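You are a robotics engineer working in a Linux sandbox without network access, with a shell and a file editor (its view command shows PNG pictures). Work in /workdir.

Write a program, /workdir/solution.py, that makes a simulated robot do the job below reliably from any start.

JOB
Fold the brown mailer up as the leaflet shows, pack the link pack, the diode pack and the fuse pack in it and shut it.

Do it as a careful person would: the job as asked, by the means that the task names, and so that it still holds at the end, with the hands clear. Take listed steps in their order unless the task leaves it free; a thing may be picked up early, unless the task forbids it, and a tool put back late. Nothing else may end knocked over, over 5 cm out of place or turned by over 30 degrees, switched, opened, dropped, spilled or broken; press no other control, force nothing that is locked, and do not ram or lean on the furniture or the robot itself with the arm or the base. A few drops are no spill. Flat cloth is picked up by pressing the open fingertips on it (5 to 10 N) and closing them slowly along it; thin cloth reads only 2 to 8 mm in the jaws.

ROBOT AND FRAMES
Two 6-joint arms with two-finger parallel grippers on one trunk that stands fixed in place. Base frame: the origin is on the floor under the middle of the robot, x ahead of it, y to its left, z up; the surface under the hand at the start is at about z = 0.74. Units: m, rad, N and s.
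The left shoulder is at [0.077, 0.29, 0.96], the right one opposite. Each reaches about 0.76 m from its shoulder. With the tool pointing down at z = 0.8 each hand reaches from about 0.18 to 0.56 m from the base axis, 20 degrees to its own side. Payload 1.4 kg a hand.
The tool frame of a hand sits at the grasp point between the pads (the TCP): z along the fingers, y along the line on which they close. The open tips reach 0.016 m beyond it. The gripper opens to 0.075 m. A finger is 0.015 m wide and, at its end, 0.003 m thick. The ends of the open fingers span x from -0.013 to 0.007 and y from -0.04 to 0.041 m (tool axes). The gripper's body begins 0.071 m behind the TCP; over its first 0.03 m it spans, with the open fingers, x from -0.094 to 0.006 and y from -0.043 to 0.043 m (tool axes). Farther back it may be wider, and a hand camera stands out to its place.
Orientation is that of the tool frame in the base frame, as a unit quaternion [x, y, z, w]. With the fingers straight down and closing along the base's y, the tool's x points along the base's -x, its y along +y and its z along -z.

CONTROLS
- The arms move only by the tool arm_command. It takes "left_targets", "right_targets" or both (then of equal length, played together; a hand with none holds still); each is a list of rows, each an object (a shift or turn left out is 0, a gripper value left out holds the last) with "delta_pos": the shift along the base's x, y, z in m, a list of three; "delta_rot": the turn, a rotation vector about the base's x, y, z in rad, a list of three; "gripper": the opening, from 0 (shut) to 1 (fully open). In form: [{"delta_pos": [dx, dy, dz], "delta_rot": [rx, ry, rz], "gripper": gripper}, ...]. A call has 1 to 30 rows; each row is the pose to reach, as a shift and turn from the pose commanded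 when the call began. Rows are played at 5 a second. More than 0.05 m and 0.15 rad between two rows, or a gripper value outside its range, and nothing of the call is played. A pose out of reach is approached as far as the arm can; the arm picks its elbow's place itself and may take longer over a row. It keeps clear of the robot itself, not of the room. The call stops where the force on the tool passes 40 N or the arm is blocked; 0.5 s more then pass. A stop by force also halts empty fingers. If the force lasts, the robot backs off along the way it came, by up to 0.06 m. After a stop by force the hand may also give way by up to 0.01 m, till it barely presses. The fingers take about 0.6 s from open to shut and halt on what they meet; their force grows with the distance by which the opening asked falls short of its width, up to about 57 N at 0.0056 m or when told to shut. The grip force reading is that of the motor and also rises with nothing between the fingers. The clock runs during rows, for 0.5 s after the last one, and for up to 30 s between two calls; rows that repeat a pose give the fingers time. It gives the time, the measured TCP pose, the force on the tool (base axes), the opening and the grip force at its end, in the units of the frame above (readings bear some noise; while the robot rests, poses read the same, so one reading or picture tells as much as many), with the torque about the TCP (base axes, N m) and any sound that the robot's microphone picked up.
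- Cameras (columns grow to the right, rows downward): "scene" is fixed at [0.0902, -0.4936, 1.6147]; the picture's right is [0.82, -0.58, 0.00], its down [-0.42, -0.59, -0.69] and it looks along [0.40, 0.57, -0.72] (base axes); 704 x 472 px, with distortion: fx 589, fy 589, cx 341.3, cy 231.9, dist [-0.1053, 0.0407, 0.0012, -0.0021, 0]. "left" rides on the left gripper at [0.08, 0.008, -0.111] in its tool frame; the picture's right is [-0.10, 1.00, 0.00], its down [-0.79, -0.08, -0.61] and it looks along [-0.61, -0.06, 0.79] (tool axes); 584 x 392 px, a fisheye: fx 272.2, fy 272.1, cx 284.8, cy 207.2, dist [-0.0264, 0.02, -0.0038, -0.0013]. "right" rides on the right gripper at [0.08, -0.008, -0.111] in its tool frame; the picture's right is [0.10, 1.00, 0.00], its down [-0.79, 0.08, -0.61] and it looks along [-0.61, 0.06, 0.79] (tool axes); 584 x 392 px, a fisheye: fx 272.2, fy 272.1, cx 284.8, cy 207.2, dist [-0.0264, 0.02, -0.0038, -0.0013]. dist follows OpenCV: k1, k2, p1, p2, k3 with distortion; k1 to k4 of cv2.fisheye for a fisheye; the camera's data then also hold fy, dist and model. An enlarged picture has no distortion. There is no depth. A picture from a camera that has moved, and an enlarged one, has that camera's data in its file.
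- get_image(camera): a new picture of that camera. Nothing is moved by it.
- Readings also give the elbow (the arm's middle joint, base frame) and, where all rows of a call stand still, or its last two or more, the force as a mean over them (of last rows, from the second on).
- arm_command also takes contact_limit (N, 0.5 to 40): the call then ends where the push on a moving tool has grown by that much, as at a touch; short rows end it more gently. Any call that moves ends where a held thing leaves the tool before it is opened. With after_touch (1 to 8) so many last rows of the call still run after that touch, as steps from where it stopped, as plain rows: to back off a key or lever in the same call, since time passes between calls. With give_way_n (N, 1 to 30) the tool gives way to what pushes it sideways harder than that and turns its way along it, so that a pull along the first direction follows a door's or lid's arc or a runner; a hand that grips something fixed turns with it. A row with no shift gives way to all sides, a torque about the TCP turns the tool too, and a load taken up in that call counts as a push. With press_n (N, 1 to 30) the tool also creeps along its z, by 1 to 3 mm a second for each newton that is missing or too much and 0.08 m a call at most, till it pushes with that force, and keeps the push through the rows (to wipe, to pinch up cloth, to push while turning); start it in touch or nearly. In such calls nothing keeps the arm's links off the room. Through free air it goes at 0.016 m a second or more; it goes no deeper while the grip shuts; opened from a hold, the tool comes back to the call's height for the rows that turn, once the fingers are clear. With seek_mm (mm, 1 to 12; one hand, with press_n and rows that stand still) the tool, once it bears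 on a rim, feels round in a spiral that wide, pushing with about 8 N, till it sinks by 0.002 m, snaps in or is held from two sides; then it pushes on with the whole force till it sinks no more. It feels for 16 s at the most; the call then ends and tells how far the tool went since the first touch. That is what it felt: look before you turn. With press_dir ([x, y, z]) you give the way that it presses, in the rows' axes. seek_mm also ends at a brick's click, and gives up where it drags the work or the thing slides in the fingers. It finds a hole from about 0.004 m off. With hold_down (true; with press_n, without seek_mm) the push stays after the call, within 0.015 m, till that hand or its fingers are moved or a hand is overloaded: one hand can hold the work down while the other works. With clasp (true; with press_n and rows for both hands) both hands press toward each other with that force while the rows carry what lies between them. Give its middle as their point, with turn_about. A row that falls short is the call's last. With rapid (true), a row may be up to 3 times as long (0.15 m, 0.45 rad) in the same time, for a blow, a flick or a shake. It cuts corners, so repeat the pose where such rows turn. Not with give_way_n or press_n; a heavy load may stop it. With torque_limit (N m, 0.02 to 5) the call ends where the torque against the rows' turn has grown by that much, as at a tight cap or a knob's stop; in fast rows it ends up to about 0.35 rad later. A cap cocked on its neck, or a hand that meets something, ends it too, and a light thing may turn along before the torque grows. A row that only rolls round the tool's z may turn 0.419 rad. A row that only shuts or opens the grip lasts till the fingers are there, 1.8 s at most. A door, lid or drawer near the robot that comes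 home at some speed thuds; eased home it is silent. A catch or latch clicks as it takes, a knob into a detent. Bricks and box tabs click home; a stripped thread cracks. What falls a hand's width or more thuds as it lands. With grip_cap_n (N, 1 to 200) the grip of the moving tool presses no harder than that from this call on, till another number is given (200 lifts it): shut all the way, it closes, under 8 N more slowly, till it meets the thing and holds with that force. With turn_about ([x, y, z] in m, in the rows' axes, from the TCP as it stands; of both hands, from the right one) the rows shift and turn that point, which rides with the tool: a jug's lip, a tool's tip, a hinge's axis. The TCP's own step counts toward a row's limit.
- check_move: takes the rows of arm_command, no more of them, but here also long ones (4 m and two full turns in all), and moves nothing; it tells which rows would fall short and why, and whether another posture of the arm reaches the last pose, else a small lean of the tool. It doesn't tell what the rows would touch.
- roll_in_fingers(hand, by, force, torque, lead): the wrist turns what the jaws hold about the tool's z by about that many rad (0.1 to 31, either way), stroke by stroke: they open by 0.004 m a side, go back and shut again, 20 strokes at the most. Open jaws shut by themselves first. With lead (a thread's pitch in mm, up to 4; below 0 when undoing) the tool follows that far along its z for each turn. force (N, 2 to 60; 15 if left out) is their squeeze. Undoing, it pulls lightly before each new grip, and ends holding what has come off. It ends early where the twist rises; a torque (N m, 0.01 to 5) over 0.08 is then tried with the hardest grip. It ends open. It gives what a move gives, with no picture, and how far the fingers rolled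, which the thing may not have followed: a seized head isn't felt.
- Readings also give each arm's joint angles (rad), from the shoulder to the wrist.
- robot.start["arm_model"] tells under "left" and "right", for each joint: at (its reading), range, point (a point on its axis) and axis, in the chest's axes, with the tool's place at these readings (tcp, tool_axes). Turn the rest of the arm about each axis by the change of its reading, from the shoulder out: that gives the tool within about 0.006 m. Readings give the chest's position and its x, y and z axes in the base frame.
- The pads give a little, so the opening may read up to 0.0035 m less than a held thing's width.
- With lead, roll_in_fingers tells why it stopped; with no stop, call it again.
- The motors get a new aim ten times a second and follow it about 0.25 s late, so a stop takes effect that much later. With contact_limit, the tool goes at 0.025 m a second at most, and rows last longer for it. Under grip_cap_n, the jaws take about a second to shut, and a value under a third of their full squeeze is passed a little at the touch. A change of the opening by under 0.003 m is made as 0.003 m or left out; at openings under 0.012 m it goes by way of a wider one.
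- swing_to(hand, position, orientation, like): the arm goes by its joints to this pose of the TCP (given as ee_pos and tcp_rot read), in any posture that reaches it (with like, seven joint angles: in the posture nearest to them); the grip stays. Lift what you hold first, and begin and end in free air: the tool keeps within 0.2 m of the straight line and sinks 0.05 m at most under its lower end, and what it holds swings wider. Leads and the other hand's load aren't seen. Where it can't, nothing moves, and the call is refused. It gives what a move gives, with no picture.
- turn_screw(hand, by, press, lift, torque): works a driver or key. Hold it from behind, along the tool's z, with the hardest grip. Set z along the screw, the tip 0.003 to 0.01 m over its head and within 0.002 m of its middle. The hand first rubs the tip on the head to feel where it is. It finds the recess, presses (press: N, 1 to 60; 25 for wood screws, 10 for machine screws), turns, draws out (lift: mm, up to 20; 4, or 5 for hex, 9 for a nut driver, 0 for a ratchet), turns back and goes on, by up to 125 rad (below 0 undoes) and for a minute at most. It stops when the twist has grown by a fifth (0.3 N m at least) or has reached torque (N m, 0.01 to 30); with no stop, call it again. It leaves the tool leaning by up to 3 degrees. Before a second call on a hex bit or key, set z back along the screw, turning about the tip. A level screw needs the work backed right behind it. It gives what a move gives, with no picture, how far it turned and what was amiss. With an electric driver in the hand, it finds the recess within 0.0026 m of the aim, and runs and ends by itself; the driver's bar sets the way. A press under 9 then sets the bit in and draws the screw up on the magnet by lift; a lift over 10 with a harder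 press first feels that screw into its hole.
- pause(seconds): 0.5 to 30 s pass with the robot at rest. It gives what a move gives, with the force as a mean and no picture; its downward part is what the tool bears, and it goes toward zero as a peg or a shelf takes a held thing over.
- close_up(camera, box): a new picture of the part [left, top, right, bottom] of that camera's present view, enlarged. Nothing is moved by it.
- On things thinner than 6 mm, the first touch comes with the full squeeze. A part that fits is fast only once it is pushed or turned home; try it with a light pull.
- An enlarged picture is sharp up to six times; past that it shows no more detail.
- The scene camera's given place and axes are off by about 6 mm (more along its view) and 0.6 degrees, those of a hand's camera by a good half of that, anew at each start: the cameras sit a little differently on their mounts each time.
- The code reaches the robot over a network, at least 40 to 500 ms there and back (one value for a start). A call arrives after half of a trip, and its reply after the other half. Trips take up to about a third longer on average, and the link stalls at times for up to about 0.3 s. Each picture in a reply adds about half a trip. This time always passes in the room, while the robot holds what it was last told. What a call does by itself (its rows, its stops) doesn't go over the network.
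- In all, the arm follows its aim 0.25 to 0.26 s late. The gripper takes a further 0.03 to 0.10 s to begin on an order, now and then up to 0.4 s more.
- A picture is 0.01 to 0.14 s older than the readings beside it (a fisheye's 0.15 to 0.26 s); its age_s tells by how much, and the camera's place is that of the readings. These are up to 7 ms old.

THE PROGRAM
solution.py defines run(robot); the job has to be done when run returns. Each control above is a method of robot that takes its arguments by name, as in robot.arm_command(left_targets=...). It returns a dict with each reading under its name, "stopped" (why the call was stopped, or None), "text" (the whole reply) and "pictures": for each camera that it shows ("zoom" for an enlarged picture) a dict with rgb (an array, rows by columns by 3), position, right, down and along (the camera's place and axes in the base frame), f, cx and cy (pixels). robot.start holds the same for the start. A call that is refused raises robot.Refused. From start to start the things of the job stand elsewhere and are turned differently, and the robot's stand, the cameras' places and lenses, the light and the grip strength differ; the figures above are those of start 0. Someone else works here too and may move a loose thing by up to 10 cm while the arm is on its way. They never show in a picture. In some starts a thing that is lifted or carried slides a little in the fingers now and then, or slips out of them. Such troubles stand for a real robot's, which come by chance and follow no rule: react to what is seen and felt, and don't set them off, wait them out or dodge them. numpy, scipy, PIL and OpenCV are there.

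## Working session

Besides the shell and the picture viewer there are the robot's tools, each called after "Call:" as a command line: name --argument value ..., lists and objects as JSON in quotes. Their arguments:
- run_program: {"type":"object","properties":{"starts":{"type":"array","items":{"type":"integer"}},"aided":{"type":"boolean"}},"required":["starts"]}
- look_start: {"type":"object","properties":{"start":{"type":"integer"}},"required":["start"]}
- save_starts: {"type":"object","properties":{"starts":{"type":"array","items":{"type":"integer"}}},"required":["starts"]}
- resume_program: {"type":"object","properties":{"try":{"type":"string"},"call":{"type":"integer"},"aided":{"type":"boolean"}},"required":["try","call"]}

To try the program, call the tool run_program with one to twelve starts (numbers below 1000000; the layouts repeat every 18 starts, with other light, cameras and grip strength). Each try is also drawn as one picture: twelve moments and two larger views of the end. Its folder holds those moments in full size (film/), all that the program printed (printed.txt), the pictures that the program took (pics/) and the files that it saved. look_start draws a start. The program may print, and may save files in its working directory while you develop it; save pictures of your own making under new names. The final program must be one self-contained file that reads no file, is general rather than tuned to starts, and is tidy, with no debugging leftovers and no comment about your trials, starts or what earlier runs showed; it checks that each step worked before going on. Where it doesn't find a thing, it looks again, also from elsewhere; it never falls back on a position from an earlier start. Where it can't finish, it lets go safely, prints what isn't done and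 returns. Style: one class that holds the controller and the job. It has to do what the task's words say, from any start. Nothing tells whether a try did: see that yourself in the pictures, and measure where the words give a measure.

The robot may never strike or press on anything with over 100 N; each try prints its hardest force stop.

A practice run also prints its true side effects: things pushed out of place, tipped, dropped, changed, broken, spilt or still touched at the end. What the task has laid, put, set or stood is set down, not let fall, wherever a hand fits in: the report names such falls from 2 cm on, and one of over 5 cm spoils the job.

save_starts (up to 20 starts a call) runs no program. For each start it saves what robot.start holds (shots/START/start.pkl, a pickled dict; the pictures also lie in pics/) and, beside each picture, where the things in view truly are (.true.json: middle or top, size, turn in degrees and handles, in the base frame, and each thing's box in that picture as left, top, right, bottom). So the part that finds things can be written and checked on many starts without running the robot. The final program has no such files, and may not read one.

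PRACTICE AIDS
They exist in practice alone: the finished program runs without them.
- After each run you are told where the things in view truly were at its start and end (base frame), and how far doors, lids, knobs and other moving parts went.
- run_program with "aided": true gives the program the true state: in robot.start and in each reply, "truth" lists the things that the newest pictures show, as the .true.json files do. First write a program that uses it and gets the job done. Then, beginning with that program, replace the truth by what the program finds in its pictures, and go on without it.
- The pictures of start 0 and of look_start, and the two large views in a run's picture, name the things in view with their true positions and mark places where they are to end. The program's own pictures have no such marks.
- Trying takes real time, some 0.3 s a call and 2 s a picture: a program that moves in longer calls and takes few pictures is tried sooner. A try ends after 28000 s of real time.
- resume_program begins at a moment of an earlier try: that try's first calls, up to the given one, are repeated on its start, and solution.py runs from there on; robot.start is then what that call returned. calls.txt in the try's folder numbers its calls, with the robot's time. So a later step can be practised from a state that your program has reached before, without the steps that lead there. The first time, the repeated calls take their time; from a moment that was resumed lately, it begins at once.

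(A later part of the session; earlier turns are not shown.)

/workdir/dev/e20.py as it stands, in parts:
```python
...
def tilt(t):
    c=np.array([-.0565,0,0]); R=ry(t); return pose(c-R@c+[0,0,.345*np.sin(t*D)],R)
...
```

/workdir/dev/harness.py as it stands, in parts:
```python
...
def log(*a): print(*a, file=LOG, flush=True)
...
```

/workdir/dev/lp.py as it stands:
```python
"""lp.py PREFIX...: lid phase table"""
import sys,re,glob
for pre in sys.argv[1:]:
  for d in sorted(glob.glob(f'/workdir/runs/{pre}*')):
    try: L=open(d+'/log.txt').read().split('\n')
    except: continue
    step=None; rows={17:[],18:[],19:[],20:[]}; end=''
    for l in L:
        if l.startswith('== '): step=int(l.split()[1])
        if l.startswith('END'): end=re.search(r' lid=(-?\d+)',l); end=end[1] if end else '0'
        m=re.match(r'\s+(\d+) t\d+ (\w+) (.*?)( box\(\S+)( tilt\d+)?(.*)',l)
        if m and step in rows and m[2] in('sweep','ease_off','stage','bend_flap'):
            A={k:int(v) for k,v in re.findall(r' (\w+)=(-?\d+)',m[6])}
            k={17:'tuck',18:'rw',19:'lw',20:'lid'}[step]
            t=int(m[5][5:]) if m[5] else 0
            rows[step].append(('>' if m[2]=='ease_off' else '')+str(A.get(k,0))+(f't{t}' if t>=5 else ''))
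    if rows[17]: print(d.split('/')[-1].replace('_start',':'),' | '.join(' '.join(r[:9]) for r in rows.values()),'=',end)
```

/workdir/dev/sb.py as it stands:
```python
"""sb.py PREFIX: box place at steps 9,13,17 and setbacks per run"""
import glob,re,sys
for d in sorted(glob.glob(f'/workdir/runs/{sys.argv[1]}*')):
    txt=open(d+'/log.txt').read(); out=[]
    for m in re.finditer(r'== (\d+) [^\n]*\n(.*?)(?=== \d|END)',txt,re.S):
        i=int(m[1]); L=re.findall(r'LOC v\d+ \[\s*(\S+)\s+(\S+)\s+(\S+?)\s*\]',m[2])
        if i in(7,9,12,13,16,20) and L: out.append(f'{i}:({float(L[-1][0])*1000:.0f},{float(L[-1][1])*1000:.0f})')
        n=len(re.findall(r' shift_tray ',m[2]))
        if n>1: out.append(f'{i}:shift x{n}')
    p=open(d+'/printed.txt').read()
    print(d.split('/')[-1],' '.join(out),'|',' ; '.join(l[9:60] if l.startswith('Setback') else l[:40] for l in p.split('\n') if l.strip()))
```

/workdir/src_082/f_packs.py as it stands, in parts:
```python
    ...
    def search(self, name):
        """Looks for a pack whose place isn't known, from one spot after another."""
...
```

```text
truly, parts that move: brown mailer right inner wall turns from 90 (shut) to 0 (open) degrees: 0 at the start, 0 to 136.2 on the way, 88.9 at the end; brown mailer right wall top turns from 90 (shut) to 0 (open) degrees: 0 at the start, -0.4 to 91.5 on the way, 90.5 at the end; brown mailer right outer wall turns from 90 (shut) to 0 (open) degrees: -0 at the start, -0.1 to 90.4 on the way, 89.6 at the end; brown mailer front wall turns from 90 (shut) to 0 (open) degrees: 0 at the start, 0 to 145.8 on the way, 89.2 at the end; brown mailer right front ear turns from 90 (shut) to 0 (open) degrees: -0 at the start, -25.7 to 150.8 on the way, 89.5 at the end; brown mailer left front ear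 turns from 90 (shut) to 0 (open) degrees: -0 at the start, -25.7 to 150 on the way, 89.5 at the end; brown mailer right back ear turns from 90 (shut) to 0 (open) degrees: 0 at the start, 0 to 154.8 on the way, 89.5 at the end; brown mailer left outer wall turns from 90 (shut) to 0 (open) degrees: -0 at the start, -0.1 to 90.4 on the way, 89.6 at the end
END shut the lid 399 815  box(-0,-1)-0 lfe=90 lo=90 lt=89 li=90 lw=92 rfe=90 rbe=90 ro=90 rt=90 ri=89 rw=89

start 125: the program ran to its end; ended at 832 s after 416 calls; force stops 0; side effects: none; picture: runs/082_start125/film.png
truly, at the start (base frame, m): brown mailer middle [0.392, 0.054, 0.741], turned -126.0 degrees; link pack middle [0.3, -0.24, 0.748], turned -41.0 degrees; brown mailer inside top [0.395, 0.051, 0.743], turned -126.0 degrees; diode pack middle [0.494, -0.282, 0.748], turned 77.0 degrees; fuse pack middle [0.655, 0.283, 0.748], turned -61.0 degrees; brown mailer front wall middle [0.32, 0.106, 0.741], turned to 0.0 degrees (shut 90.0, open 0.0); brown mailer right wall top middle [0.292, -0.086, 0.741], turned to 0.0 degrees (shut 90.0, open 0.0); brown mailer right inner wall middle [0.271, -0.114, 0.741], turned to 0.0 degrees (shut 90.0, open 0.0); brown mailer right outer wall middle [0.313, -0.057, 0.741], turned to -0.0 degrees (shut 90.0, open 0.0); brown mailer right back ear middle [0.39, -0.099, 0.741], turned to 0.0 degrees (shut 90.0, open 0.0); brown mailer right front ear middle [0.248, 0.003, 0.741], turned to -0.0 degrees (shut 90.0, open 0.0); brown mailer left front ear middle [0.394, 0.206, 0.741], turned to -0.0 degrees (shut 90.0, open 0.0); brown mailer right lid wing middle [0.468, -0.144, 0.741], turned to 0.0 degrees (shut 90.0, open 0.0); brown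 mailer left outer wall middle [0.471, 0.164, 0.741], turned to -0.0 degrees (shut 90.0, open 0.0); brown mailer back wall middle [0.464, 0.002, 0.741], turned to -0.0 degrees (shut 90.0, open 0.0); brown mailer left wall top middle [0.492, 0.193, 0.741], turned to 0.0 degrees (shut 90.0, open 0.0)
truly, at the end (base frame, m): brown mailer right wall top middle [0.387, -0.053, 0.807], turned to 89.3 degrees (shut 90.0, open 0.0); brown mailer left wall top middle [0.383, 0.147, 0.807], turned to 88.8 degrees (shut 90.0, open 0.0); brown mailer right outer wall middle [0.387, -0.056, 0.774], turned to 89.6 degrees (shut 90.0, open 0.0); brown mailer right lid wing middle [0.388, -0.045, 0.78], turned to 89.3 degrees (shut 90.0, open 0.0); brown mailer right inner wall middle [0.387, -0.049, 0.775], turned to 90.0 degrees (shut 90.0, open 0.0); brown mailer left outer wall middle [0.383, 0.151, 0.774], turned to 89.6 degrees (shut 90.0, open 0.0); brown mailer left lid wing middle [0.385, 0.139, 0.78], turned to 89.5 degrees (shut 90.0, open 0.0); brown mailer left inner wall middle [0.383, 0.143, 0.775], turned to 90.5 degrees (shut 90.0, open 0.0); brown mailer lid middle [0.386, 0.047, 0.804], turned to 91.2 degrees (shut 90.0, open 0.0); brown mailer front wall middle [0.328, 0.046, 0.774], turned to 89.2 degrees (shut 90.0, open 0.0); brown mailer tuck flap middle [0.331, 0.046, 0.773], turned to 88.4 degrees (shut 90.0, open 0.0); four-stud strip middle [0.33, -0.35, 0.745], turned -3.0 degrees; three-stud strip middle [0.35, -0.4, 0.745], turned 1.0 degrees; five-stud strip middle [0.5, -0.365, 0.745], turned 2.0 degrees; two-stud strip middle [0.31, -0.455, 0.745], turned -5.0 degrees; orange riser middle [0.4, -0.45, 0.745], turned -86.0 degrees
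truly, parts that move: brown mailer front wall turns from 90 (shut) to 0 (open) degrees: 0 at the start, 0 to 147.1 on the way, 89.2 at the end; brown mailer right wall top turns from 90 (shut) to 0 (open) degrees: 0 at the start, -0.1 to 90.1 on the way, 89.3 at the end; brown mailer right inner wall turns from 90 (shut) to 0 (open) degrees: 0 at the start, 0 to 137.2 on the way, 90 at the end; brown mailer right outer wall turns from 90 (shut) to 0 (open) degrees: -0 at the start, -0.1 to 90.5 on the way, 89.6 at the end; brown mailer right back ear turns from 90 (shut) to 0 (open) degrees: 0 at the start, 0 to 160.5 on the way, 89.5 at the end; brown mailer right front ear turns from 90 (shut) to 0 (open) degrees: -0 at the start, -27.9 to 150.6 on the way, 89.5 at the end; brown mailer left front ear turns from 90 (shut) to 0 (open) degrees: -0 at the start, -27.9 to 150 on the way, 89.5 at the end; brown mailer right lid wing turns from 90 (shut) to 0 (open) degrees: 0 at the start, -10.5 to 157.9 on the way, 89.3 at the end
END shut the lid 416 832  box(-1,-1)0 lfe=90 lo=90 lt=89 li=90 lw=90 rfe=90 rbe=90 ro=90 rt=89 ri=90 rw=89
```

```bash
cd /workdir; python3 dev/lp.py 082 | cut -c1-200; python3 dev/sb.py 082 | cut -c1-250; python3 dev/lg.py 082_start118 6 7 | cut -c1-200 | sed -e 's/\[[a-z]*([-0-9,]*)[-0-9,]*\] *//g' | head -70
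```

```text
082:108 16 32 56 77 105 135t5 >80 | 68 118 132 155t5 >88t5 | 46 112 131 154 >87 87 98 129 149 | 4 3 16 44 71 72 91 = 91
082:114 20 38 61 78 107 140 >83 | 69 117 136 162 >92 | 59 118 131 156 >89 89 111 132 158 | 4 6 14 39 67 73 91 = 0
082:115 20 35 64 77 101 118 >69 | 70 116 134 159 >90 | 53 121 134 159 >90 90 111 134 161 | 4 6 17 42 72 73 91 = 0
082:116 24 34 60 78 102 124 >73 | 69 121 136 167 >95 | 58 117 134 158 >90 90 114 136 160 | 4 5 16 46 76 72 91 = 91
082:119 19 32 58 76 104 136 >80 | 73 118 133 154 >88 | 55 114 131 158 >90 90 104 130 154 | 3 6 18 49 71 68 91 = 91
082:120 21 37 58 76 103 138 >82 | 75 115 127 149 >84 | 50 122 134 157 >89 89 112 134 157 | 4 7 20 51 76 72 91 = 0
082:121 16 27 60 75 99 138 >82 | 66 118 136 165 >94 | 55 111 118 124 >57 80 110 130 146 | 3 6 20 = 4
082:122 15 26 51 78 99t5 132t6 >78 | 70 121 134t5 158t5 >90t5 | 47 114 133 159 >90 90 110 131 155 | 6 8 24 56 74 71 91 = 91
082:123 19 39 62 78 103 133 >78 78 78 | 71 116 138 164 >94 | 75 116 130 154 >87 87 110 130 152 | 4 5 21 54 74 70 91 = 0
082:124 18 31 57 76 106 140 >82 | 66 117 133 154 >87 | 57 115 131 154 >88 88 110 134 155 | 4 5 17 44 70 70 91 = 0
082:125 15 30 53 76 102 139 >82 | 64 121 134 158 >90 | 55 116 131 149 >84 84 108 130 153 | 4 6 20 51 74 70 91 = 0
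082_start108 7:(357,70) 9:(380,67) 12:(381,68) 13:(392,61) 16:(393,67) 20:(355,24) | END shut the lid 380 834  box(-0,-0)-0 l
082_start114 7:(337,93) 9:(378,90) 12:(384,89) 13:(392,87) 16:(393,91) 20:(372,80) | END shut the lid 396 961  box(1,-1)-1 lf
082_start115 7:(370,93) 9:(378,92) 12:(384,92) 13:(396,88) 16:(396,94) 20:(385,77) | stopped in row 4 (left hand): the force on the tool ; END shut the lid 439 943  box(0,0)-0 lfe
082_start116 7:(345,44) 9:(381,47) 12:(385,47) 13:(396,44) 16:(393,29) 20:(394,28) | END shut the lid 409 876  box(-1,-1)-1 l
082_start118 7:(241,127) | the back wall did not come up ; the back wall did not come up ; Stopped: the mailer was not recognised.  ; END raise the back wall 193 433  box(203
082_start119 7:(372,55) 9:(378,47) 12:(378,46) 13:(393,43) 16:(392,45) 20:(377,18) | END shut the lid 388 862  box(0,-1)-0 li
082_start120 7:(355,69) 9:(385,61) 12:(391,59) 13:(387,55) 16:(385,60) 20:(384,59) | END shut the lid 390 833  box(-0,1)-1 lf
082_start121 7:(376,59) 9:(371,55) 12:(379,55) 13:(396,53) 16:(397,61) 20:(376,162) | stopped in row 12 (left hand): the arm was blocked; ; the lid caught on the tray ; Stopped: stopped in row 10 (left hand):  ; The left hand is not clear: stopped in
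082_start122 7:(367,59) 9:(379,56) 12:(384,56) 13:(395,56) 16:(395,59) 20:(376,22) | END shut the lid 403 835  box(1,-1)-0 li
082_start123 7:(341,81) 9:(382,84) 12:(388,86) 13:(384,83) 16:(384,86) 20:(433,96) | the tuck did not stay folded ; END shut the lid 378 792  box(-1,-1)-0 l
082_start124 7:(364,59) 9:(387,54) 12:(379,56) 13:(391,50) 16:(392,56) 20:(377,35) | END shut the lid 399 815  box(-0,-1)-0 l
082_start125 7:(365,60) 9:(379,55) 12:(383,58) 13:(395,52) 16:(394,55) 20:(394,47) | END shut the lid 416 832  box(-1,-1)0 lf
== 6 raise the front wall call 104 t 187
105 raise_front R(-96,62,77)e(-3,2,-5)g74f[2,1,3] L(39,47,62)e(-1,2,-1)g22f[-5,1,2] box(1,2)0
106 pin L(30,51,-4)e(-10,6,-7)g21f[0,1,28]
107 raise_front R(-96,61,18)e(-3,1,-4)g74f[1,0,3]
108 raise_front R(-8,51,46)e(3,-4,0)g45f[-8,1,2] front=120
109 raise_front R(3,51,39)e(1,-4,2)g45f[-10,1,5] front=135
110 raise_front R(7,52,34)e(-2,-3,6)g45f[-10,2,10] front=141 lfe=-11 rfe=-11
111 raise_front R(8,52,32)e(-1,-3,5)g45f[-8,1,12] front=143 lfe=-16 rfe=-16
113 raise_front R(-57,72,105)e(3,-6,7)g45f[4,-3,-1] box(2,2)0 front=86 lfe=-10 rfe=-10
114 unpin L(33,51,86)e(2,0,1)g22f[0,0,-4] box(1,2)0
LOC v36 [0.382 0.053 3.241] 0.4s 0.98 off(-1,1)-0.2 front=86/87 lfe=-10/-9 rfe=-10/-9
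== 7 raise the back wall call 117 t 226
118 fork_wing R(177,178,91)e(1,4,-3)g59f[-12,-2,1] L(-58,62,93)e(-2,2,-3)g45f[-5,2,0] box(-1,1)-0
119 fork_wing L(-60,62,44)e(-3,2,-2)g45f[1,1,3]
120 grip L(-58,61,43)e(-1,1,-3)g2.6f[1,1,5] box(-3,0)-0 front=90
121 fork_wing L(-44,61,142)e(3,1,-3)g2.6f[-6,1,-2] R(174,169,37)e(-2,0,-2)g59f[-3,1,2] box(0,-0)-0 tilt18 front=83
122 fork_wing R(171,112,29)e(-5,-2,-5)g59f[13,1,-4] box(-2,0)-0 tilt18
123 fork_wing L(-62,65,43)e(-6,5,-3)g2.6f[1,2,4] R(170,112,58)e(8,4,-5)g59f[-8,1,1] box(-9,5)1 tilt8 front=100 back=2 lid=2 rw=4
124 grip R(170,116,65)e(9,7,2)g2.2f[-8,0,2] box(-7,5)2 tilt3 front=96 back=9 lid=15 rw=23
125 fork_wing L(-52,57,97)e(5,-3,6)g22f[0,0,-4] box(-19,10)2 tilt5 front=86 back=7 lid=12
126 raise_back L(-8,-0,86)e(0,-0,-2)g0.0f[-5,4,0] box(-19,10)2 tilt6
127 pin L(-12,3,2)e(-4,3,-1)g0.0f[0,0,21] box(-19,11)2 back=16 lid=8
LOC v38 [0.382 0.053 3.241] 2.5s 0.59 ERR True off(-19,11)1.8 BAD back=16/22 lid=8/4
129 raise_back R(72,114,129)e(1,4,8)g2.2f[7,3,1] back=67 lid=13 rw=10
130 raise_back R(69,114,125)e(4,4,4)g2.2f[6,0,11] back=65 lid=19
131 unpin L(-8,4,91)e(4,-0,2)g0.0f[0,0,-4] back=59 lid=26 rw=12
132 raise_back L(-37,202,124)e(3,2,4)g0.0f[5,0,-1] box(-52,28)-7 lid=41 rw=3
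133 take_hold R(35,118,93)e(-25,8,-29)g2.2f[1,0,7] box(-78,30)-7 tilt2 lid=48 rw=1
LOC v39 [ 0.303  0.08  -4.806] 2.5s 0.80 off(-1,-1)0.9 lid=50/17! lfe=-10/-17! rbe=0/-7! rw=1/-7!
RECOVER the back wall did not come up
136 withdraw L(-10,193,243)e(-1,-0,3)g25f[0,-2,-4] box(-1,-1)1 tilt3 back=28 lid=51
137 withdraw R(135,170,164)e(1,1,2)g25f[0,-1,-2] box(-10,4)-3 lid=25 rw=9
LOC v40 [ 0.293  0.084 -8.385] 0.6s 0.90 off(0,1)0.4 lfe=-10/-13 li=21/13!
141 grip_from_side R(161,164,145)e(2,-1,-1)g54f[-7,-2,2] box(0,1)0
142 grip_from_side R(158,110,65)e(-1,-0,-1)g54f[-4,2,3] box(-1,3)-1 tilt2
143 grip R(161,109,64)e(2,-1,-2)g2.2f[-4,2,2] box(-5,9)-3 tilt14 back=26 lid=19 rw=3
144 raise_back L(-8,2,86)e(0,2,-2)g0.0f[-4,4,-1]
145 pin L(-13,5,2)e(-5,5,-1)g0.0f[-2,0,23] box(-2,7)-1 back=24 lid=8 rw=8
LOC v42 [  0.292   0.09  -10.651] 2.5s 0.78 off(-0,1)1.7 BAD lbe=0/-5 lo=1/-4
147 raise_back R(76,109,127)e(3,2,-3)g2.2f[6,-3,-8] box(-0,1)1 back=78 lid=6 rw=10
148 raise_back R(71,111,123)e(6,4,-7)g2.2f[8,-4,4] lid=8
149 unpin L(-7,-2,94)e(4,-1,4)g0.0f[0,1,-5] box(-36,13)-12 front=92 back=41 lid=39 rfe=8 rw=-2
150 raise_back L(-38,202,123)e(2,2,3)g0.0f[5,1,0]
151 take_hold R(45,123,100)e(-13,16,-30)g2.2f[4,0,6] box(-44,14)-13 tilt1 back=39 lid=41 rw=-4
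LOC v43 [  0.251   0.111 -23.839] 0.2s 0.97 off(-1,1)-0.1 back=39/41 lid=42/38 lfe=-10/-13 lt=-0/3 li=21/14! rw=-5/-5
RECOVER the back wall did not come up
154 withdraw L(-13,171,242)e(-0,-1,2)g25f[0,-2,-3] box(-1,1)-0 tilt1 front=100 rfe=13
155 withdraw R(124,149,177)e(1,-1,6)g25f[0,-1,-3] box(4,6)1 tilt5 back=37 lid=19 rw=4
LOC v44 [  0.258   0.113 -23.   ] 5.8s 0.77 off(-1,1)0.1 front=89/84 tuck=-0/6! lbe=0/6 lo=-0/11! lt=-0/5 li=21/1! rbe=0/-4 ri=21/18 rw=4/-6!
160 grip_from_side R(141,164,167)e(1,-1,-2)g54f[-2,1,2] box(-1,1)0 tilt5 front=89
161 grip_from_side R(141,109,87)e(1,-0,-2)g54f[0,2,2]
162 grip R(144,108,87)e(4,-2,-2)g2.2f[1,1,2] box(-6,3)0 tilt9 back=30 lid=2
163 raise_back L(-8,-1,92)e(-0,-1,4)g0.0f[-4,3,-1] box(-6,4)0 tilt9 front=96 rfe=1
TEXT 164 None ["left hand out of reach, approached as far as the arm can: row 7 (row 7: the arm would meet the robot's body; sho
164 pin L(-14,1,8)e(-6,1,5)g0.0f[0,1,4]
LOC v46 [  0.258   0.113 -23.   ] 2.7s 0.00 ERR True off(-6,4)0.1 BAD front=96/84! back=30/47! lid=2/16! tuck=-0/6! lbe=0/6 lo=-0/11! rfe=1/-11! rbe=0/-4 rw=-0/-6
166 raise_back R(65,108,124)e(-7,1,-0)g2.2f[3,-2,-2] box(-16,10)-5 tilt9 front=108 back=58 lid=14 rw=2
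TEXT 167 None ["right hand out of reach, approached as far as the arm can: row 2 (row 2: the arm would meet the robot's body; sh
167 raise_back R(59,114,116)e(-11,7,-9)g2.2f[2,-2,-4] box(-22,8)-8 tilt3 front=113 lid=19 rw=-1
168 unpin L(25,-21,126)e(39,-23,29)g0.0f[0,0,-4] box(-23,7)-8 tilt2
169 raise_back L(-7,179,142)e(33,-21,22)g0.0f[-3,-5,-2] lid=21
170 take_hold R(59,117,111)e(-4,10,-14)g2.2f[-2,-2,-3] box(-24,7)-9 tilt2 back=56 lid=24 rw=-5
LOC v47 [  0.241   0.127 -32.804] 2.6s 0.84 off(-3,0)0.9 back=56/62! lid=25/18! tuck=-0/6! lbe=0/5 lt=-0/3 li=21/-0! rbe=0/-5 rw=-5/-10
RECOVER the back wall did not come up
174 withdraw L(-14,163,250)e(1,0,3)g25f[-1,-2,-3] box(-2,-0)1 tilt2 front=116
TEXT 175 None ['right hand out of reach, approached as far as the arm can: row 4 (row 4: joint 4 at its end (1 is at the shoulde
175 withdraw R(102,87,135)e(-4,-59,-47)g25f[-1,1,-2] box(-12,13)4 tilt14 back=43 lid=18 rw=3
LOC v48 [  0.241   0.127 -32.804] 5.3s 0.53 ERR True off(130,-77)-4.1 BAD back=40/0! lid=43/18! tuck=-0/6! li=20/-0! rfe=-1/-11! rbe=0/-5 rt=-0/-4 ri=21/18 rw=35/-10!
LOC v48 [  0.241   0.127 -32.804] 10.8s 0.01 ERR True off(144,-88)-10.1 BAD back=56/0! lid=24/18 tuck=-1/6! li=20/-0! rfe=2/-11! rbe=0/-5 rt=-0/-4 ri=21/18 rw=7/-10!
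LOC v50 [  0.241   0.127 -32.804] 12.2s 0.04 ERR True off(201,-63)-32.1 BAD back=39/0! lid=24/18! tuck=-4/6! rfe=0/-11! rbe=0/-5 rt=-1/-4 rw=22/-10!
```

```bash
cd /workdir; python3 dev/lg.py 082_start121 19 20 | cut -c1-190 | sed -e 's/\[[a-z]*([-0-9,]*)[-0-9,]*\] *//g' | head -90
```

```text
== 19 fold the left wing call 433 t 935
434 fold_wing L(88,169,152)e(0,-1,3)g0.0f[-9,-3,0]
435 fold_wing L(86,125,121)e(-2,-5,3)g0.0f[10,1,-1] 
436 sweep L(25,113,121)e(5,2,5)g0.0f[6,4,-1] box(3,-1)0 tilt4 front=91 lw=55
437 sweep L(14,63,118)e(-5,-6,2)g0.0f[3,2,-5] box(5,-2)-1 front=88 lt=86 lw=111
438 sweep L(22,57,116)e(-10,-9,-2)g0.0f[-2,1,4] box(6,-3)-2 lid=-7 lw=118
439 sweep L(37,53,118)e(-9,-10,-3)g0.0f[-1,1,3] lid=-11 lw=124
440 ease_off L(-9,160,141)e(1,-2,5)g0.0f[0,-2,-4] box(7,-4)-3 lw=57
LOC v92 [ 0.4    0.054 -3.166] 0.1s 0.95 off(2,-2)-0.4 lid=-1/3 lt=86/92 lw=57/88! rfe=90/80! rbe=90/77! rt=86/90 ri=94/90 rw=94/86!
443 steady R(-58,67,40)e(-0,5,-4)g2.7f[2,-2,6] box(2,-2)-0 lid=-1
444 fold_wing L(87,169,152)e(-0,-1,3)g0.0f[-10,-3,-1] 
445 fold_wing L(84,128,120)e(-4,-2,1)g0.0f[-6,0,2] box(2,-3)-0
446 sweep L(10,104,119)e(-10,-7,3)g0.0f[5,3,-2] lw=80
447 sweep L(20,78,123)e(-2,-5,6)g0.0f[5,3,-3] lw=110
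448 sweep L(29,63,116)e(-1,-4,1)g0.0f[-1,2,3] lw=130
449 sweep L(45,58,123)e(5,1,5)g0.0f[-1,3,2] box(3,-4)-1 lid=-4 tuck=80 lw=146
450 ease_off L(-8,161,140)e(2,-1,4)g0.0f[0,-1,-3] lw=84
LOC v93 [ 0.402  0.051 -4.205] 0.6s 0.90 off(2,-1)-0.4 front=88/81! rfe=90/79! rbe=90/71! rt=86/96!
453 steady R(-58,66,40)e(-0,4,-4)g2.7f[3,-5,6] box(2,-1)-0 lid=-1
454 release R(-56,65,123)e(2,-1,2)g34f[0,0,-4]
LOC v94 [ 0.404  0.048 -4.219] 0.1s 0.92 off(-1,2)-0.4 lfe=90/71! li=93/89 rfe=90/79! rbe=90/71! rt=86/95!
LOC v95 [ 0.404  0.048 -4.124] 1.8s 0.92 off(-1,2)-0.5 lfe=90/76! li=93/98 lw=84/83 rfe=90/82! rbe=90/72! rt=86/97! ri=94/90
== 20 shut the lid call 458 t 994
459 shut L(55,21,208)e(0,2,1)g60f[-9,0,-2] box(-1,2)-0
460 stage L(35,20,163)e(-4,0,4)g48f[9,0,2] lid=3 tuck=108
461 stage L(32,18,154)e(1,-1,8)g33f[7,0,3] lid=6 tuck=123
462 stage L(10,17,138)e(10,-4,19)g37f[6,0,5] back=91 lid=20 tuck=127
463 rise_from_lid L(-24,106,233)e(-4,-1,3)g60f[7,-2,1] box(-33,115)1 tilt10 lid=1 tuck=92
RECOVER the lid caught on the tray
464 withdraw L(-28,121,330)e(0,-3,2)g72f[-6,-1,-4] box(-35,114)1 lid=4 tuck=82
465 withdraw R(-53,218,242)e(1,2,4)g25f[0,0,-3] front=90
LOC v96 [ 0.376  0.162 -3.27 ] 0.5s 0.96 off(1,2)-0.3 lid=4/3 lfe=90/74! lbe=90/76! li=93/88
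469 grip_front R(-59,66,101)e(-1,4,-3)g34f[-4,6,1] box(1,2)-0
470 grip_front R(-59,64,44)e(-1,2,-0)g34f[1,0,2]
471 grip R(-59,63,45)e(-1,1,1)g2.7f[1,1,4] box(2,2)-0 tilt1
472 take_hold R(-60,64,41)e(-2,2,-3)g2.7f[0,0,16]
TEXT 473 row 14 (left hand): the arm was blocked (forearm on something outside); the com
473 fold_wing L(65,138,151)e(0,0,0)g0.0f[6,2,0] STOP stopped in row 14 (left hand): the arm was blocked (forearm on s
RECOVER stopped in row 14 (left hand): the arm was blocked (forearm on something outside); the commanded pose is now the measured one
474 steady R(-60,65,40)e(-2,3,-4)g2.7f[-4,6,16] box(2,2)-0
TEXT 475 row 10 (left hand): the arm was blocked (forearm on something outside); the com
475 withdraw L(56,141,187)e(0,0,0)g25f[3,2,1] STOP stopped in row 10 (left hand): the arm was blocked (forearm on s
TEXT 476 row 11 (left hand): the arm was blocked
476 withdraw L(50,144,227)e(0,0,0)g37f[2,0,3] STOP stopped in row 11 (left hand): the arm was blocked; the commande
477 withdraw R(-58,85,138)e(0,-1,1)g24f[-1,-1,-3]
END shut the lid 478 1047.3  box(2,2)-0 lid=4 tuck=82 lfe=90 lbe=90 lo=90 lt=86 li=93 lw=84 rt=85 rw=93
```

```bash
cd /workdir; cat > dev/rb.py <<'E'
"""rb.py PREFIX: table of the raise-back step"""
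import glob,re,sys
for d in sorted(sum((glob.glob(f'/workdir/runs/{p}*') for p in sys.argv[1:]),[])):
    txt=open(d+'/log.txt').read(); m=re.search(r'== 7 [^\n]*\n(.*?)(?=== \d|END|RECOVER)',txt,re.S)
    if not m: continue
    out=[]; rows=[l for l in m[1].split('\n') if re.match(r'\s+\d+ t\d+ (?!rest)',l) or 'LOC' in l]
    A={}
    for l in rows[4:]:
        for k,v in re.findall(r' (back|lid|rw|front)=(-?\d+)',l): A[k]=int(v)
        if 'LOC' in l: out.append('LOC'+re.search(r's (\d\.\d\d)',l)[1]); continue
        n=l.split()[2]; b=re.search(r'box\((\S+)\)(\S+)',l); t=re.search(r'tilt(\d+)',l)
        if n=='raise_back' and l.split()[3][0]=='L': continue
        out.append(f"{n[:4]}({b[1]}){'t'+t[1] if t else ''}b{A.get('back',0)}l{A.get('lid',0)}"+(f"w{A.get('rw',0)}" if n in('grip','fork_wing') else ''))
    print(d.split('/')[-1].replace('_start',':'),' '.join(out[1:]))
E
python3 dev/rb.py 080 081 082 | cut -c1-220
```

```text
080:41 fork(-12,4)t7b2l1w4 grip(-9,3)t4b9l13w23 fork(-10,4)t5b9l12w22 pin(-9,4)b20l6 LOC0.79 rais(4,-1)b83l6 rais(4,-1)b84l1 unpi(4,-1)b84l1 take(4,-1)b84l1 LOC0.99
080:46 fork(-6,6)t10b2l1w4 grip(-4,5)t7b7l11w23 fork(-5,6)t8b7l10w22 pin(-4,6)b22l3 LOC0.72 rais(2,1)b81l3 rais(2,1)b86l-1 unpi(2,1)b85l-1 take(1,1)b85l-1 LOC0.99
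080:49 fork(-6,5)t9b2l1w4 grip(-2,3)t6b8l13w22 fork(-3,4)t7b8l12w22 pin(-3,4)b21l6 LOC0.84 rais(-0,1)b79l3 rais(-0,1)b82l3 unpi(-0,1)b82l3 take(-0,1)b82l3 LOC0.99
080:53 fork(-9,3)t9b1l1w4 grip(-6,2)t6b8l12w23 fork(-7,3)t7b8l11w22 pin(-7,4)b20l5 LOC0.74 rais(1,-1)b78l3 rais(1,-1)b81l3 unpi(1,-1)b81l4 take(1,-1)b81l4 LOC0.99
080:56 fork(-8,4)t8b1l1w3 grip(-6,4)t5b8l12w23 fork(-7,4)t5b8l11w23 pin(-7,4)b19l6 LOC0.73 rais(-0,-0)b80l2 rais(-0,-0)b82l2 unpi(-0,-0)b82l2 take(-0,-0)b82l2 LOC0.99
080:58 fork(-5,3)t9b1l1w4 grip(-3,3)t6b7l12w23 fork(-4,4)t6b8l11w23 pin(-3,4)b22l3 LOC0.86 rais(1,-3)b81l1 rais(1,-3)b83l1 unpi(1,-3)b83l1 take(1,-3)b83l2 LOC0.99
080:60 fork(-2,5)t11b1l1w4 grip(0,3)t8b7l12w24 fork(-1,5)t9b7l10w23 pin(1,6)b25l2 LOC0.90 rais(1,-2)b82l1 rais(1,-2)b83l2 unpi(1,-2)b83l2 take(1,-2)b83l1 LOC0.99
080:61 fork(-7,3)t10b2l2w3 grip(-5,2)t7b8l12w23 fork(-7,3)t8b8l11w22 pin(-6,4)b21l5 LOC0.76 rais(4,1)b80l2 rais(4,1)b82l2 unpi(4,1)b82l2 take(4,1)b82l2 LOC0.99
080:65 fork(-8,3)t9b2l1w4 grip(-8,4)t3b9l14w24 fork(-17,8)t6b7l12w22 pin(-17,8)b16l9 LOC0.94 rais(2,-4)b79l3 rais(2,-4)b82l3 unpi(2,-4)b82l3 take(2,-4)b82l4 LOC0.97
080:66 fork(-8,4)t9b1l1w3 grip(-5,3)t6b8l12w22 fork(-6,4)t7b8l11w22 pin(-6,5)b21l4 LOC0.77 rais(1,-2)b80l2 rais(1,-2)b82l2 unpi(1,-2)b82l2 take(1,-2)b82l2 LOC0.99
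080:68 fork(-6,7)t9b2l1w4 grip(-7,8)t4b9l15w24 fork(-13,11)t6b8l13w23 pin(-13,11)b17l9 LOC0.84 rais(1,2)b77l6 rais(1,2)b80l6 unpi(1,2)b80l7 take(1,2)b80l7 LOC0.99
080:69 fork(-2,6)t9b1l1w4 grip(1,6)t6b8l12w23 fork(0,8)t7b8l11w22 pin(0,8)b21l4 LOC0.80 rais(3,-3)b82l4 rais(3,-3)b85l4 unpi(3,-3)b85l4 take(3,-3)b85l4 LOC0.99
081:73 fork(-6,4)t8b1l1w4 grip(-4,4)t5b8l14w21 fork(-6,4)t7b8l11w22 pin(-5,4)b22l4 LOC0.78 rais(5,-10)b82l4 rais(5,-10)b88l-3 unpi(-3,-5)b80l4 take(-3,-5)b80l3 LOC0.99
081:74 fork(-9,1)t8b1l1w3 grip(-6,-0)t5b8l13w23 fork(-7,1)t5b8l12w22 pin(-6,2)b20l6 LOC0.81 rais(1,-1)b80l2 rais(1,-1)b82l2 unpi(1,-1)b82l2 take(1,-1)b82l2 LOC0.99
081:75 fork(-6,7)t9b1l1w4 grip(-5,7)t3b9l14w24 fork(-12,11)t5b8l13w23 pin(-12,12)b17l9 LOC0.71 rais(1,-1)b79l3 rais(1,-1)b83l2 unpi(1,-1)b83l2 take(1,-1)b83l3 LOC1.00
081:76 fork(-8,2)t9b1l1w4 grip(-5,1)t5b8l14w23 fork(-7,3)t6b8l12w22 pin(-6,4)b21l5 LOC0.83 rais(1,-2)b81l2 rais(1,-2)b84l2 unpi(1,-2)b83l2 take(1,-2)b83l2 LOC0.99
081:77 fork(-11,3)t9b2l1w4 grip(-9,2)t5b8l13w23 fork(-10,4)t6b8l11w22 pin(-9,4)b23l3 LOC0.85 rais(3,-2)b83l3 rais(3,-2)b85l3 unpi(3,-2)b85l3 take(3,-2)b85l3 LOC0.99
081:78 fork(-7,5)t8b1l1w4 grip(-5,4)t6b7l11w23 fork(-5,5)t7b8l10w23 pin(-4,6)b24l2 LOC0.81 rais(0,-3)b82l2 rais(0,-3)b86l-2 unpi(0,-3)b86l-2 take(-6,0)b86l-1 LOC0.99
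081:79 fork(-6,7)t10b2l1w4 grip(-6,7)t4b9l14w24 fork(-11,10)t6b8l12w22 pin(-12,11)b18l8 LOC0.82 rais(1,-3)b79l3 rais(1,-3)b82l2 unpi(1,-3)b82l3 take(1,-3)b82l3 LOC0.99
081:81 fork(-6,5)t9b2l1w4 grip(-3,4)t6b8l12w22 fork(-5,5)t7b8l10w22 pin(-5,6)b21l5 LOC0.75 rais(3,4)b82l1 rais(3,4)b84l1 unpi(3,4)b84l2 take(3,4)b84l2 LOC1.00
081:82 fork(-8,6)t9b2l1w4 grip(-11,6)b8l18w23 fork(-26,12)t2b7l15w22 pin(-26,12)b12l12 LOC0.73 rais(3,-5)b78l5 rais(3,-5)b81l5 unpi(3,-5)b81l5 take(3,-5)b81l6 LOC0.99
081:84 fork(-6,2)t10b2l1w3 grip(-3,2)t7b7l11w22 fork(-4,3)t8b8l10w22 pin(-3,3)b22l3 LOC0.81 rais(1,-2)b81l3 rais(1,-2)b84l3 unpi(1,-2)b84l3 take(1,-1)b84l3 LOC0.99
081:85 fork(-2,5)t9b2l2w4 grip(0,6)t5b8l12w24 fork(-10,10)t6b8l11w23 pin(-10,10)b18l6 LOC0.78 rais(-2,-5)b79l2 rais(-2,-5)b82l2 unpi(-2,-5)b82l3 take(-2,-5)b82l4 LOC0.99
081:89 fork(-7,3)t8b1l1w3 grip(-4,2)t5b8l12w23 fork(-5,4)t5b8l11w22 pin(-4,4)b20l5 LOC0.72 rais(1,-3)b81l1 rais(1,-3)b83l1 unpi(1,-3)b83l1 take(1,-3)b83l2 LOC1.00
082:108 fork(-5,6)t9b1l1w3 grip(-3,6)t6b8l11w24 fork(-4,6)t6b8l10w23 pin(-3,7)b20l4 LOC0.71 rais(-1,4)b79l2 rais(-1,4)b82l2 unpi(-1,4)b82l2 take(-1,4)b82l3 LOC0.98
082:114 fork(-8,2)t10b2l1w4 grip(-6,1)t7b7l11w23 fork(-8,3)t8b7l10w22 pin(-7,3)b21l4 LOC0.82 rais(1,1)b80l2 rais(1,1)b84l1 unpi(1,1)b84l1 take(1,1)b84l1 LOC0.99
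082:115 fork(-9,4)t9b2l1w4 grip(-6,3)t6b8l13w23 fork(-10,4)t7b8l11w22 pin(-10,4)b19l7 LOC0.82 rais(3,-2)b80l2 rais(3,-2)b83l2 unpi(3,-2)b83l2 take(3,-2)b83l1 LOC0.98
082:116 fork(-3,3)t11b2l1w4 grip(-0,3)t8b7l12w23 fork(-2,4)t9b8l10w22 pin(-1,5)b24l3 LOC0.77 rais(4,-0)b83l3 rais(4,-0)b86l-2 unpi(3,-0)b86l-2 take(3,-0)b86l-3 LOC0.98
082:118 fork(-9,5)t8b2l2w4 grip(-7,5)t3b9l15w23 fork(-19,10)t5b7l12w22 pin(-19,11)b16l8 LOC0.59 rais(-19,11)b67l13 rais(-19,11)b65l19 unpi(-19,11)b59l26 take(-78,30)t2b59l48 LOC0.80
082:119 fork(-2,4)t10b2l2w4 grip(1,4)t8b7l11w22 fork(-0,5)t8b8l10w22 pin(-0,5)b22l4 LOC0.87 rais(4,-3)b83l-1 rais(4,-3)b85l-1 unpi(4,-3)b85l-1 take(2,-1)b85l-1 LOC1.00
082:120 fork(-5,5)t11b2l2w4 grip(-9,4)t4b10l15w23 fork(-21,9)t6b8l13w22 pin(-21,10)b19l7 LOC0.67 rais(1,-2)b80l2 rais(1,-2)b83l2 unpi(1,-2)b82l2 take(1,-1)b82l3 LOC0.99
082:121 fork(-6,2)t10b2l1w3 grip(-4,2)t7b7l11w22 fork(-5,2)t8b8l10w22 pin(-4,3)b21l5 LOC0.87 rais(-0,4)b78l4 rais(-0,4)b80l3 unpi(-0,4)b80l4 take(-0,4)b80l4 LOC1.00
082:122 fork(-7,5)t9b2l1w4 grip(-7,6)t2b10l15w24 fork(-15,10)t5b8l13w22 pin(-15,11)b16l9 LOC0.82 rais(2,-3)b78l5 rais(2,-3)b80l5 unpi(2,-3)b81l5 take(2,-3)b81l5 LOC0.99
082:123 fork(-3,4)t9b1l2w4 grip(0,4)t7b7l11w23 fork(-0,5)t7b8l10w23 pin(1,6)b22l4 LOC0.79 rais(2,0)b82l4 rais(2,0)b85l4 unpi(2,0)b85l4 take(2,0)b85l4 LOC0.98
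082:124 fork(-6,2)t10b2l1w4 grip(-4,2)t7b8l11w23 fork(-6,3)t8b8l10w22 pin(-6,3)b20l5 LOC0.71 rais(2,-2)b81l2 rais(2,-2)b84l2 unpi(2,-2)b85l2 take(2,-2)b85l1 LOC0.98
082:125 fork(-7,2)t9b1l1w3 grip(-5,1)t5b8l13w23 fork(-6,2)t6b8l11w22 pin(-5,3)b21l4 LOC0.71 rais(0,-2)b80l2 rais(0,-2)b82l2 unpi(0,-2)b82l2 take(0,-2)b82l3 LOC0.99
```

```bash
cd /workdir; grep -n "blocked" runs/082_start121/log.txt | head -3 | cut -c1-250; python3 dev/lg.py 082_start121 16 18 | cut -c1-190 | sed -e 's/\[[a-z]*([-0-9,]*)[-0-9,]*\] *//g' | grep -v "^LOC" | head -70
```

```text
316:  TEXT 324 stopped in row 12 (left hand): the arm was blocked; the commanded pose is now the measured ['stopped in row 12 (left hand): the arm was blocked; the commanded pose is now the measured one']
317:  324 t690 rest L(-41,212,152)e(0,0,0)g0.0f[3,0,2] box(2,-3)-0 lo=90 lt=87 li=92 rfe=90 rbe=90 ro=90 rt=87 ri=93 rw=-1 STOP stopped in row 12 (left hand): the arm was blocked; the commanded pose is now the measured one
318:  RECOVER stopped in row 12 (left hand): the arm was blocked; the commanded pose is now the measured one
== 16 pack the fuse pack call 298 t 635
299 hover L(644,288,75)e(-1,5,-2)g75f[1,0,3] box(0,2)-0
pack fuse pack [  0.646   0.288 -27.   ] true (array([0.648, 0.283, 0.748]), -26.0, 0, '(257,223,8)')
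301 carry L(646,289,3)e(-2,3,-4)g75f[-3,-1,2] 
302 carry L(647,289,1)e(-2,3,-6)g0.0f[-2,0,2]
303 withdraw L(625,298,89)e(-2,-1,-6)g25f[0,-1,-3]
slide fuse pack [  0.682   0.375 -39.   ] left [-0.064 -0.08 ]
307 hover L(680,383,80)e(-2,8,-7)g0.0f[1,0,2] box(2,-3)-0
pack fuse pack [  0.681   0.377 -39.   ] true (array([0.683, 0.37 , 0.748]), -41.0, 0, '(295,309,8)')
309 drag L(678,382,16)e(-3,5,-1)g0.0f[-4,-1,7]
310 drag L(620,303,18)e(4,6,1)g0.0f[8,2,2] 
311 drag L(615,301,19)e(5,5,2)g0.0f[8,1,2] 
312 drag L(614,303,18)e(5,5,1)g0.0f[8,0,1]
313 drag L(616,308,76)e(2,5,-3)g0.0f[-1,0,-3]
pack fuse pack [  0.615   0.299 -39.   ] true (array([0.621, 0.294, 0.748]), -40.0, 0, '(231,234,8)')
slide fuse pack [  0.615   0.299 -39.   ] left [ 0.    -0.008]
316 hover L(608,303,81)e(-7,5,-6)g0.0f[5,0,-1]
pack fuse pack [  0.627   0.299 -39.   ] true (array([0.621, 0.294, 0.748]), -40.0, 0, '(231,234,8)')
318 drag L(625,306,16)e(-2,8,-1)g0.0f[2,-1,7]
319 drag L(624,302,15)e(-3,11,-2)g0.0f[-11,3,7]
320 drag L(627,294,16)e(-1,7,-1)g0.0f[-12,1,6] 
321 drag L(627,297,17)e(2,6,-0)g0.0f[11,1,3]
322 drag L(628,301,70)e(1,4,-7)g0.0f[-11,0,-1]
TEXT 324 row 12 (left hand): the arm was blocked
RECOVER stopped in row 12 (left hand): the arm was blocked; the commanded pose is now the measured one
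325 withdraw L(-58,217,243)e(-10,-1,-4)g25f[-1,-1,-4]
326 withdraw R(-67,221,245)e(0,1,5)g25f[1,1,-4]
slide fuse pack [  0.721   0.272 -30.   ] left [-0.104  0.   ]
331 hover L(720,264,96)e(-0,-8,9)g0.0f[0,0,2] box(2,-0)-0
pack fuse pack None true (array([0.623, 0.286, 0.748]), -41.0, 0, '(232,226,8)')
pack fuse pack None true (array([0.623, 0.286, 0.748]), -41.0, 0, '(232,226,8)')
335 search L(-1,239,153)e(-1,-1,3)g0.0f[-7,-1,-1]
338 search R(-0,241,149)e(-0,1,-1)g0.0f[-8,1,-1]
341 search L(-37,30,132)e(-2,0,2)g0.0f[-5,4,-1]
344 hover R(343,64,74)e(-1,1,-3)g75f[0,0,3]
pack fuse pack None true (array([0.623, 0.286, 0.748]), -41.0, 0, '(232,226,8)')
348 search L(-1,239,152)e(-1,-1,2)g0.0f[-5,-1,0] box(1,2)-0
351 search R(-0,241,149)e(-0,1,-1)g0.0f[-7,2,-2]
354 search L(-35,30,133)e(0,0,3)g0.0f[-6,4,-1]
357 hover R(347,63,74)e(0,1,-3)g75f[1,1,2]
pack fuse pack None true (array([0.623, 0.286, 0.748]), -41.0, 0, '(232,226,8)')
361 search L(-2,239,151)e(-2,-1,1)g0.0f[-6,1,-2]
364 search R(1,240,149)e(1,-0,-1)g0.0f[-6,1,-1]
367 search L(-37,28,133)e(-2,-2,3)g0.0f[-6,4,-1]
370 hover R(431,61,74)e(2,6,-3)g75f[1,1,2] box(-11,57)11
pack fuse pack [  0.619   0.275 -24.   ] true (array([0.623, 0.286, 0.748]), -41.0, 0, '(272,121,8)')
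374 grip_front R(-58,64,100)e(-1,2,-4)g34f[-7,3,-1] box(2,3)-1
375 grip_front R(-61,63,41)e(-3,1,-3)g34f[1,0,3]
376 grip R(-59,62,42)e(-2,0,-2)g2.7f[1,1,5] box(0,2)-1
377 shift_tray R(-64,102,42)e(-4,0,-2)g2.7f[5,-2,-1] box(7,-51)-14
378 release R(-56,62,124)e(2,-1,2)g34f[-1,0,-3] box(-1,3)-1
381 hover L(622,268,81)e(0,-5,4)g75f[1,1,4] box(1,2)-1
pack fuse pack [  0.62    0.287 -39.   ] true (array([0.623, 0.286, 0.748]), -41.0, 0, '(221,230,8)')
383 carry L(623,284,13)e(1,-1,6)g75f[-1,0,4]
384 carry L(622,283,11)e(-0,-2,4)g31f[-2,0,4] 
385 lay_in L(225,224,53)e(-1,-2,2)g31f[-1,0,-3] 
386 lay_in L(-44,199,119)e(-1,-1,8)g31f[4,-1,0] 
388 lay_in L(-26,36,112)e(-3,-2,1)g31f[-3,4,-2] 
389 lay_in L(4,53,19)e(-3,-1,3)g31f[-1,-1,3] 
390 lay_in L(5,53,19)e(-2,-1,3)g40f[-1,-1,2] 
391 lay_in L(-28,35,133)e(-0,-3,7)g40f[1,2,-3]
392 lay_in L(-38,29,132)e(-3,-1,2)g75f[-6,3,-1]
pack fuse pack [0.398 0.106 0.   ] true (array([0.398, 0.11 , 0.751]), -1.0, 0, '(-2,52,11)')
== 17 fold the tuck flap call 395 t 851
396 hold_lid_high L(56,165,159)e(-2,-1,2)g44f[-6,-2,-1] box(2,-3)-1
397 hold_lid_high L(59,72,118)e(0,-0,1)g44f[6,3,-2] box(2,-4)-1
398 grip L(60,71,118)e(1,-1,1)g2.1f[4,3,0] box(5,-4)-1 lid=2
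399 take_hold L(64,74,113)e(3,2,-4)g2.1f[-4,-3,13] box(4,-4)-1 lid=-2
400 fold_tuck R(94,119,227)e(0,-1,-3)g0.0f[-11,0,-2] box(3,-4)-1
401 fold_tuck R(91,31,220)e(-2,1,1)g0.0f[-11,2,-1]
```

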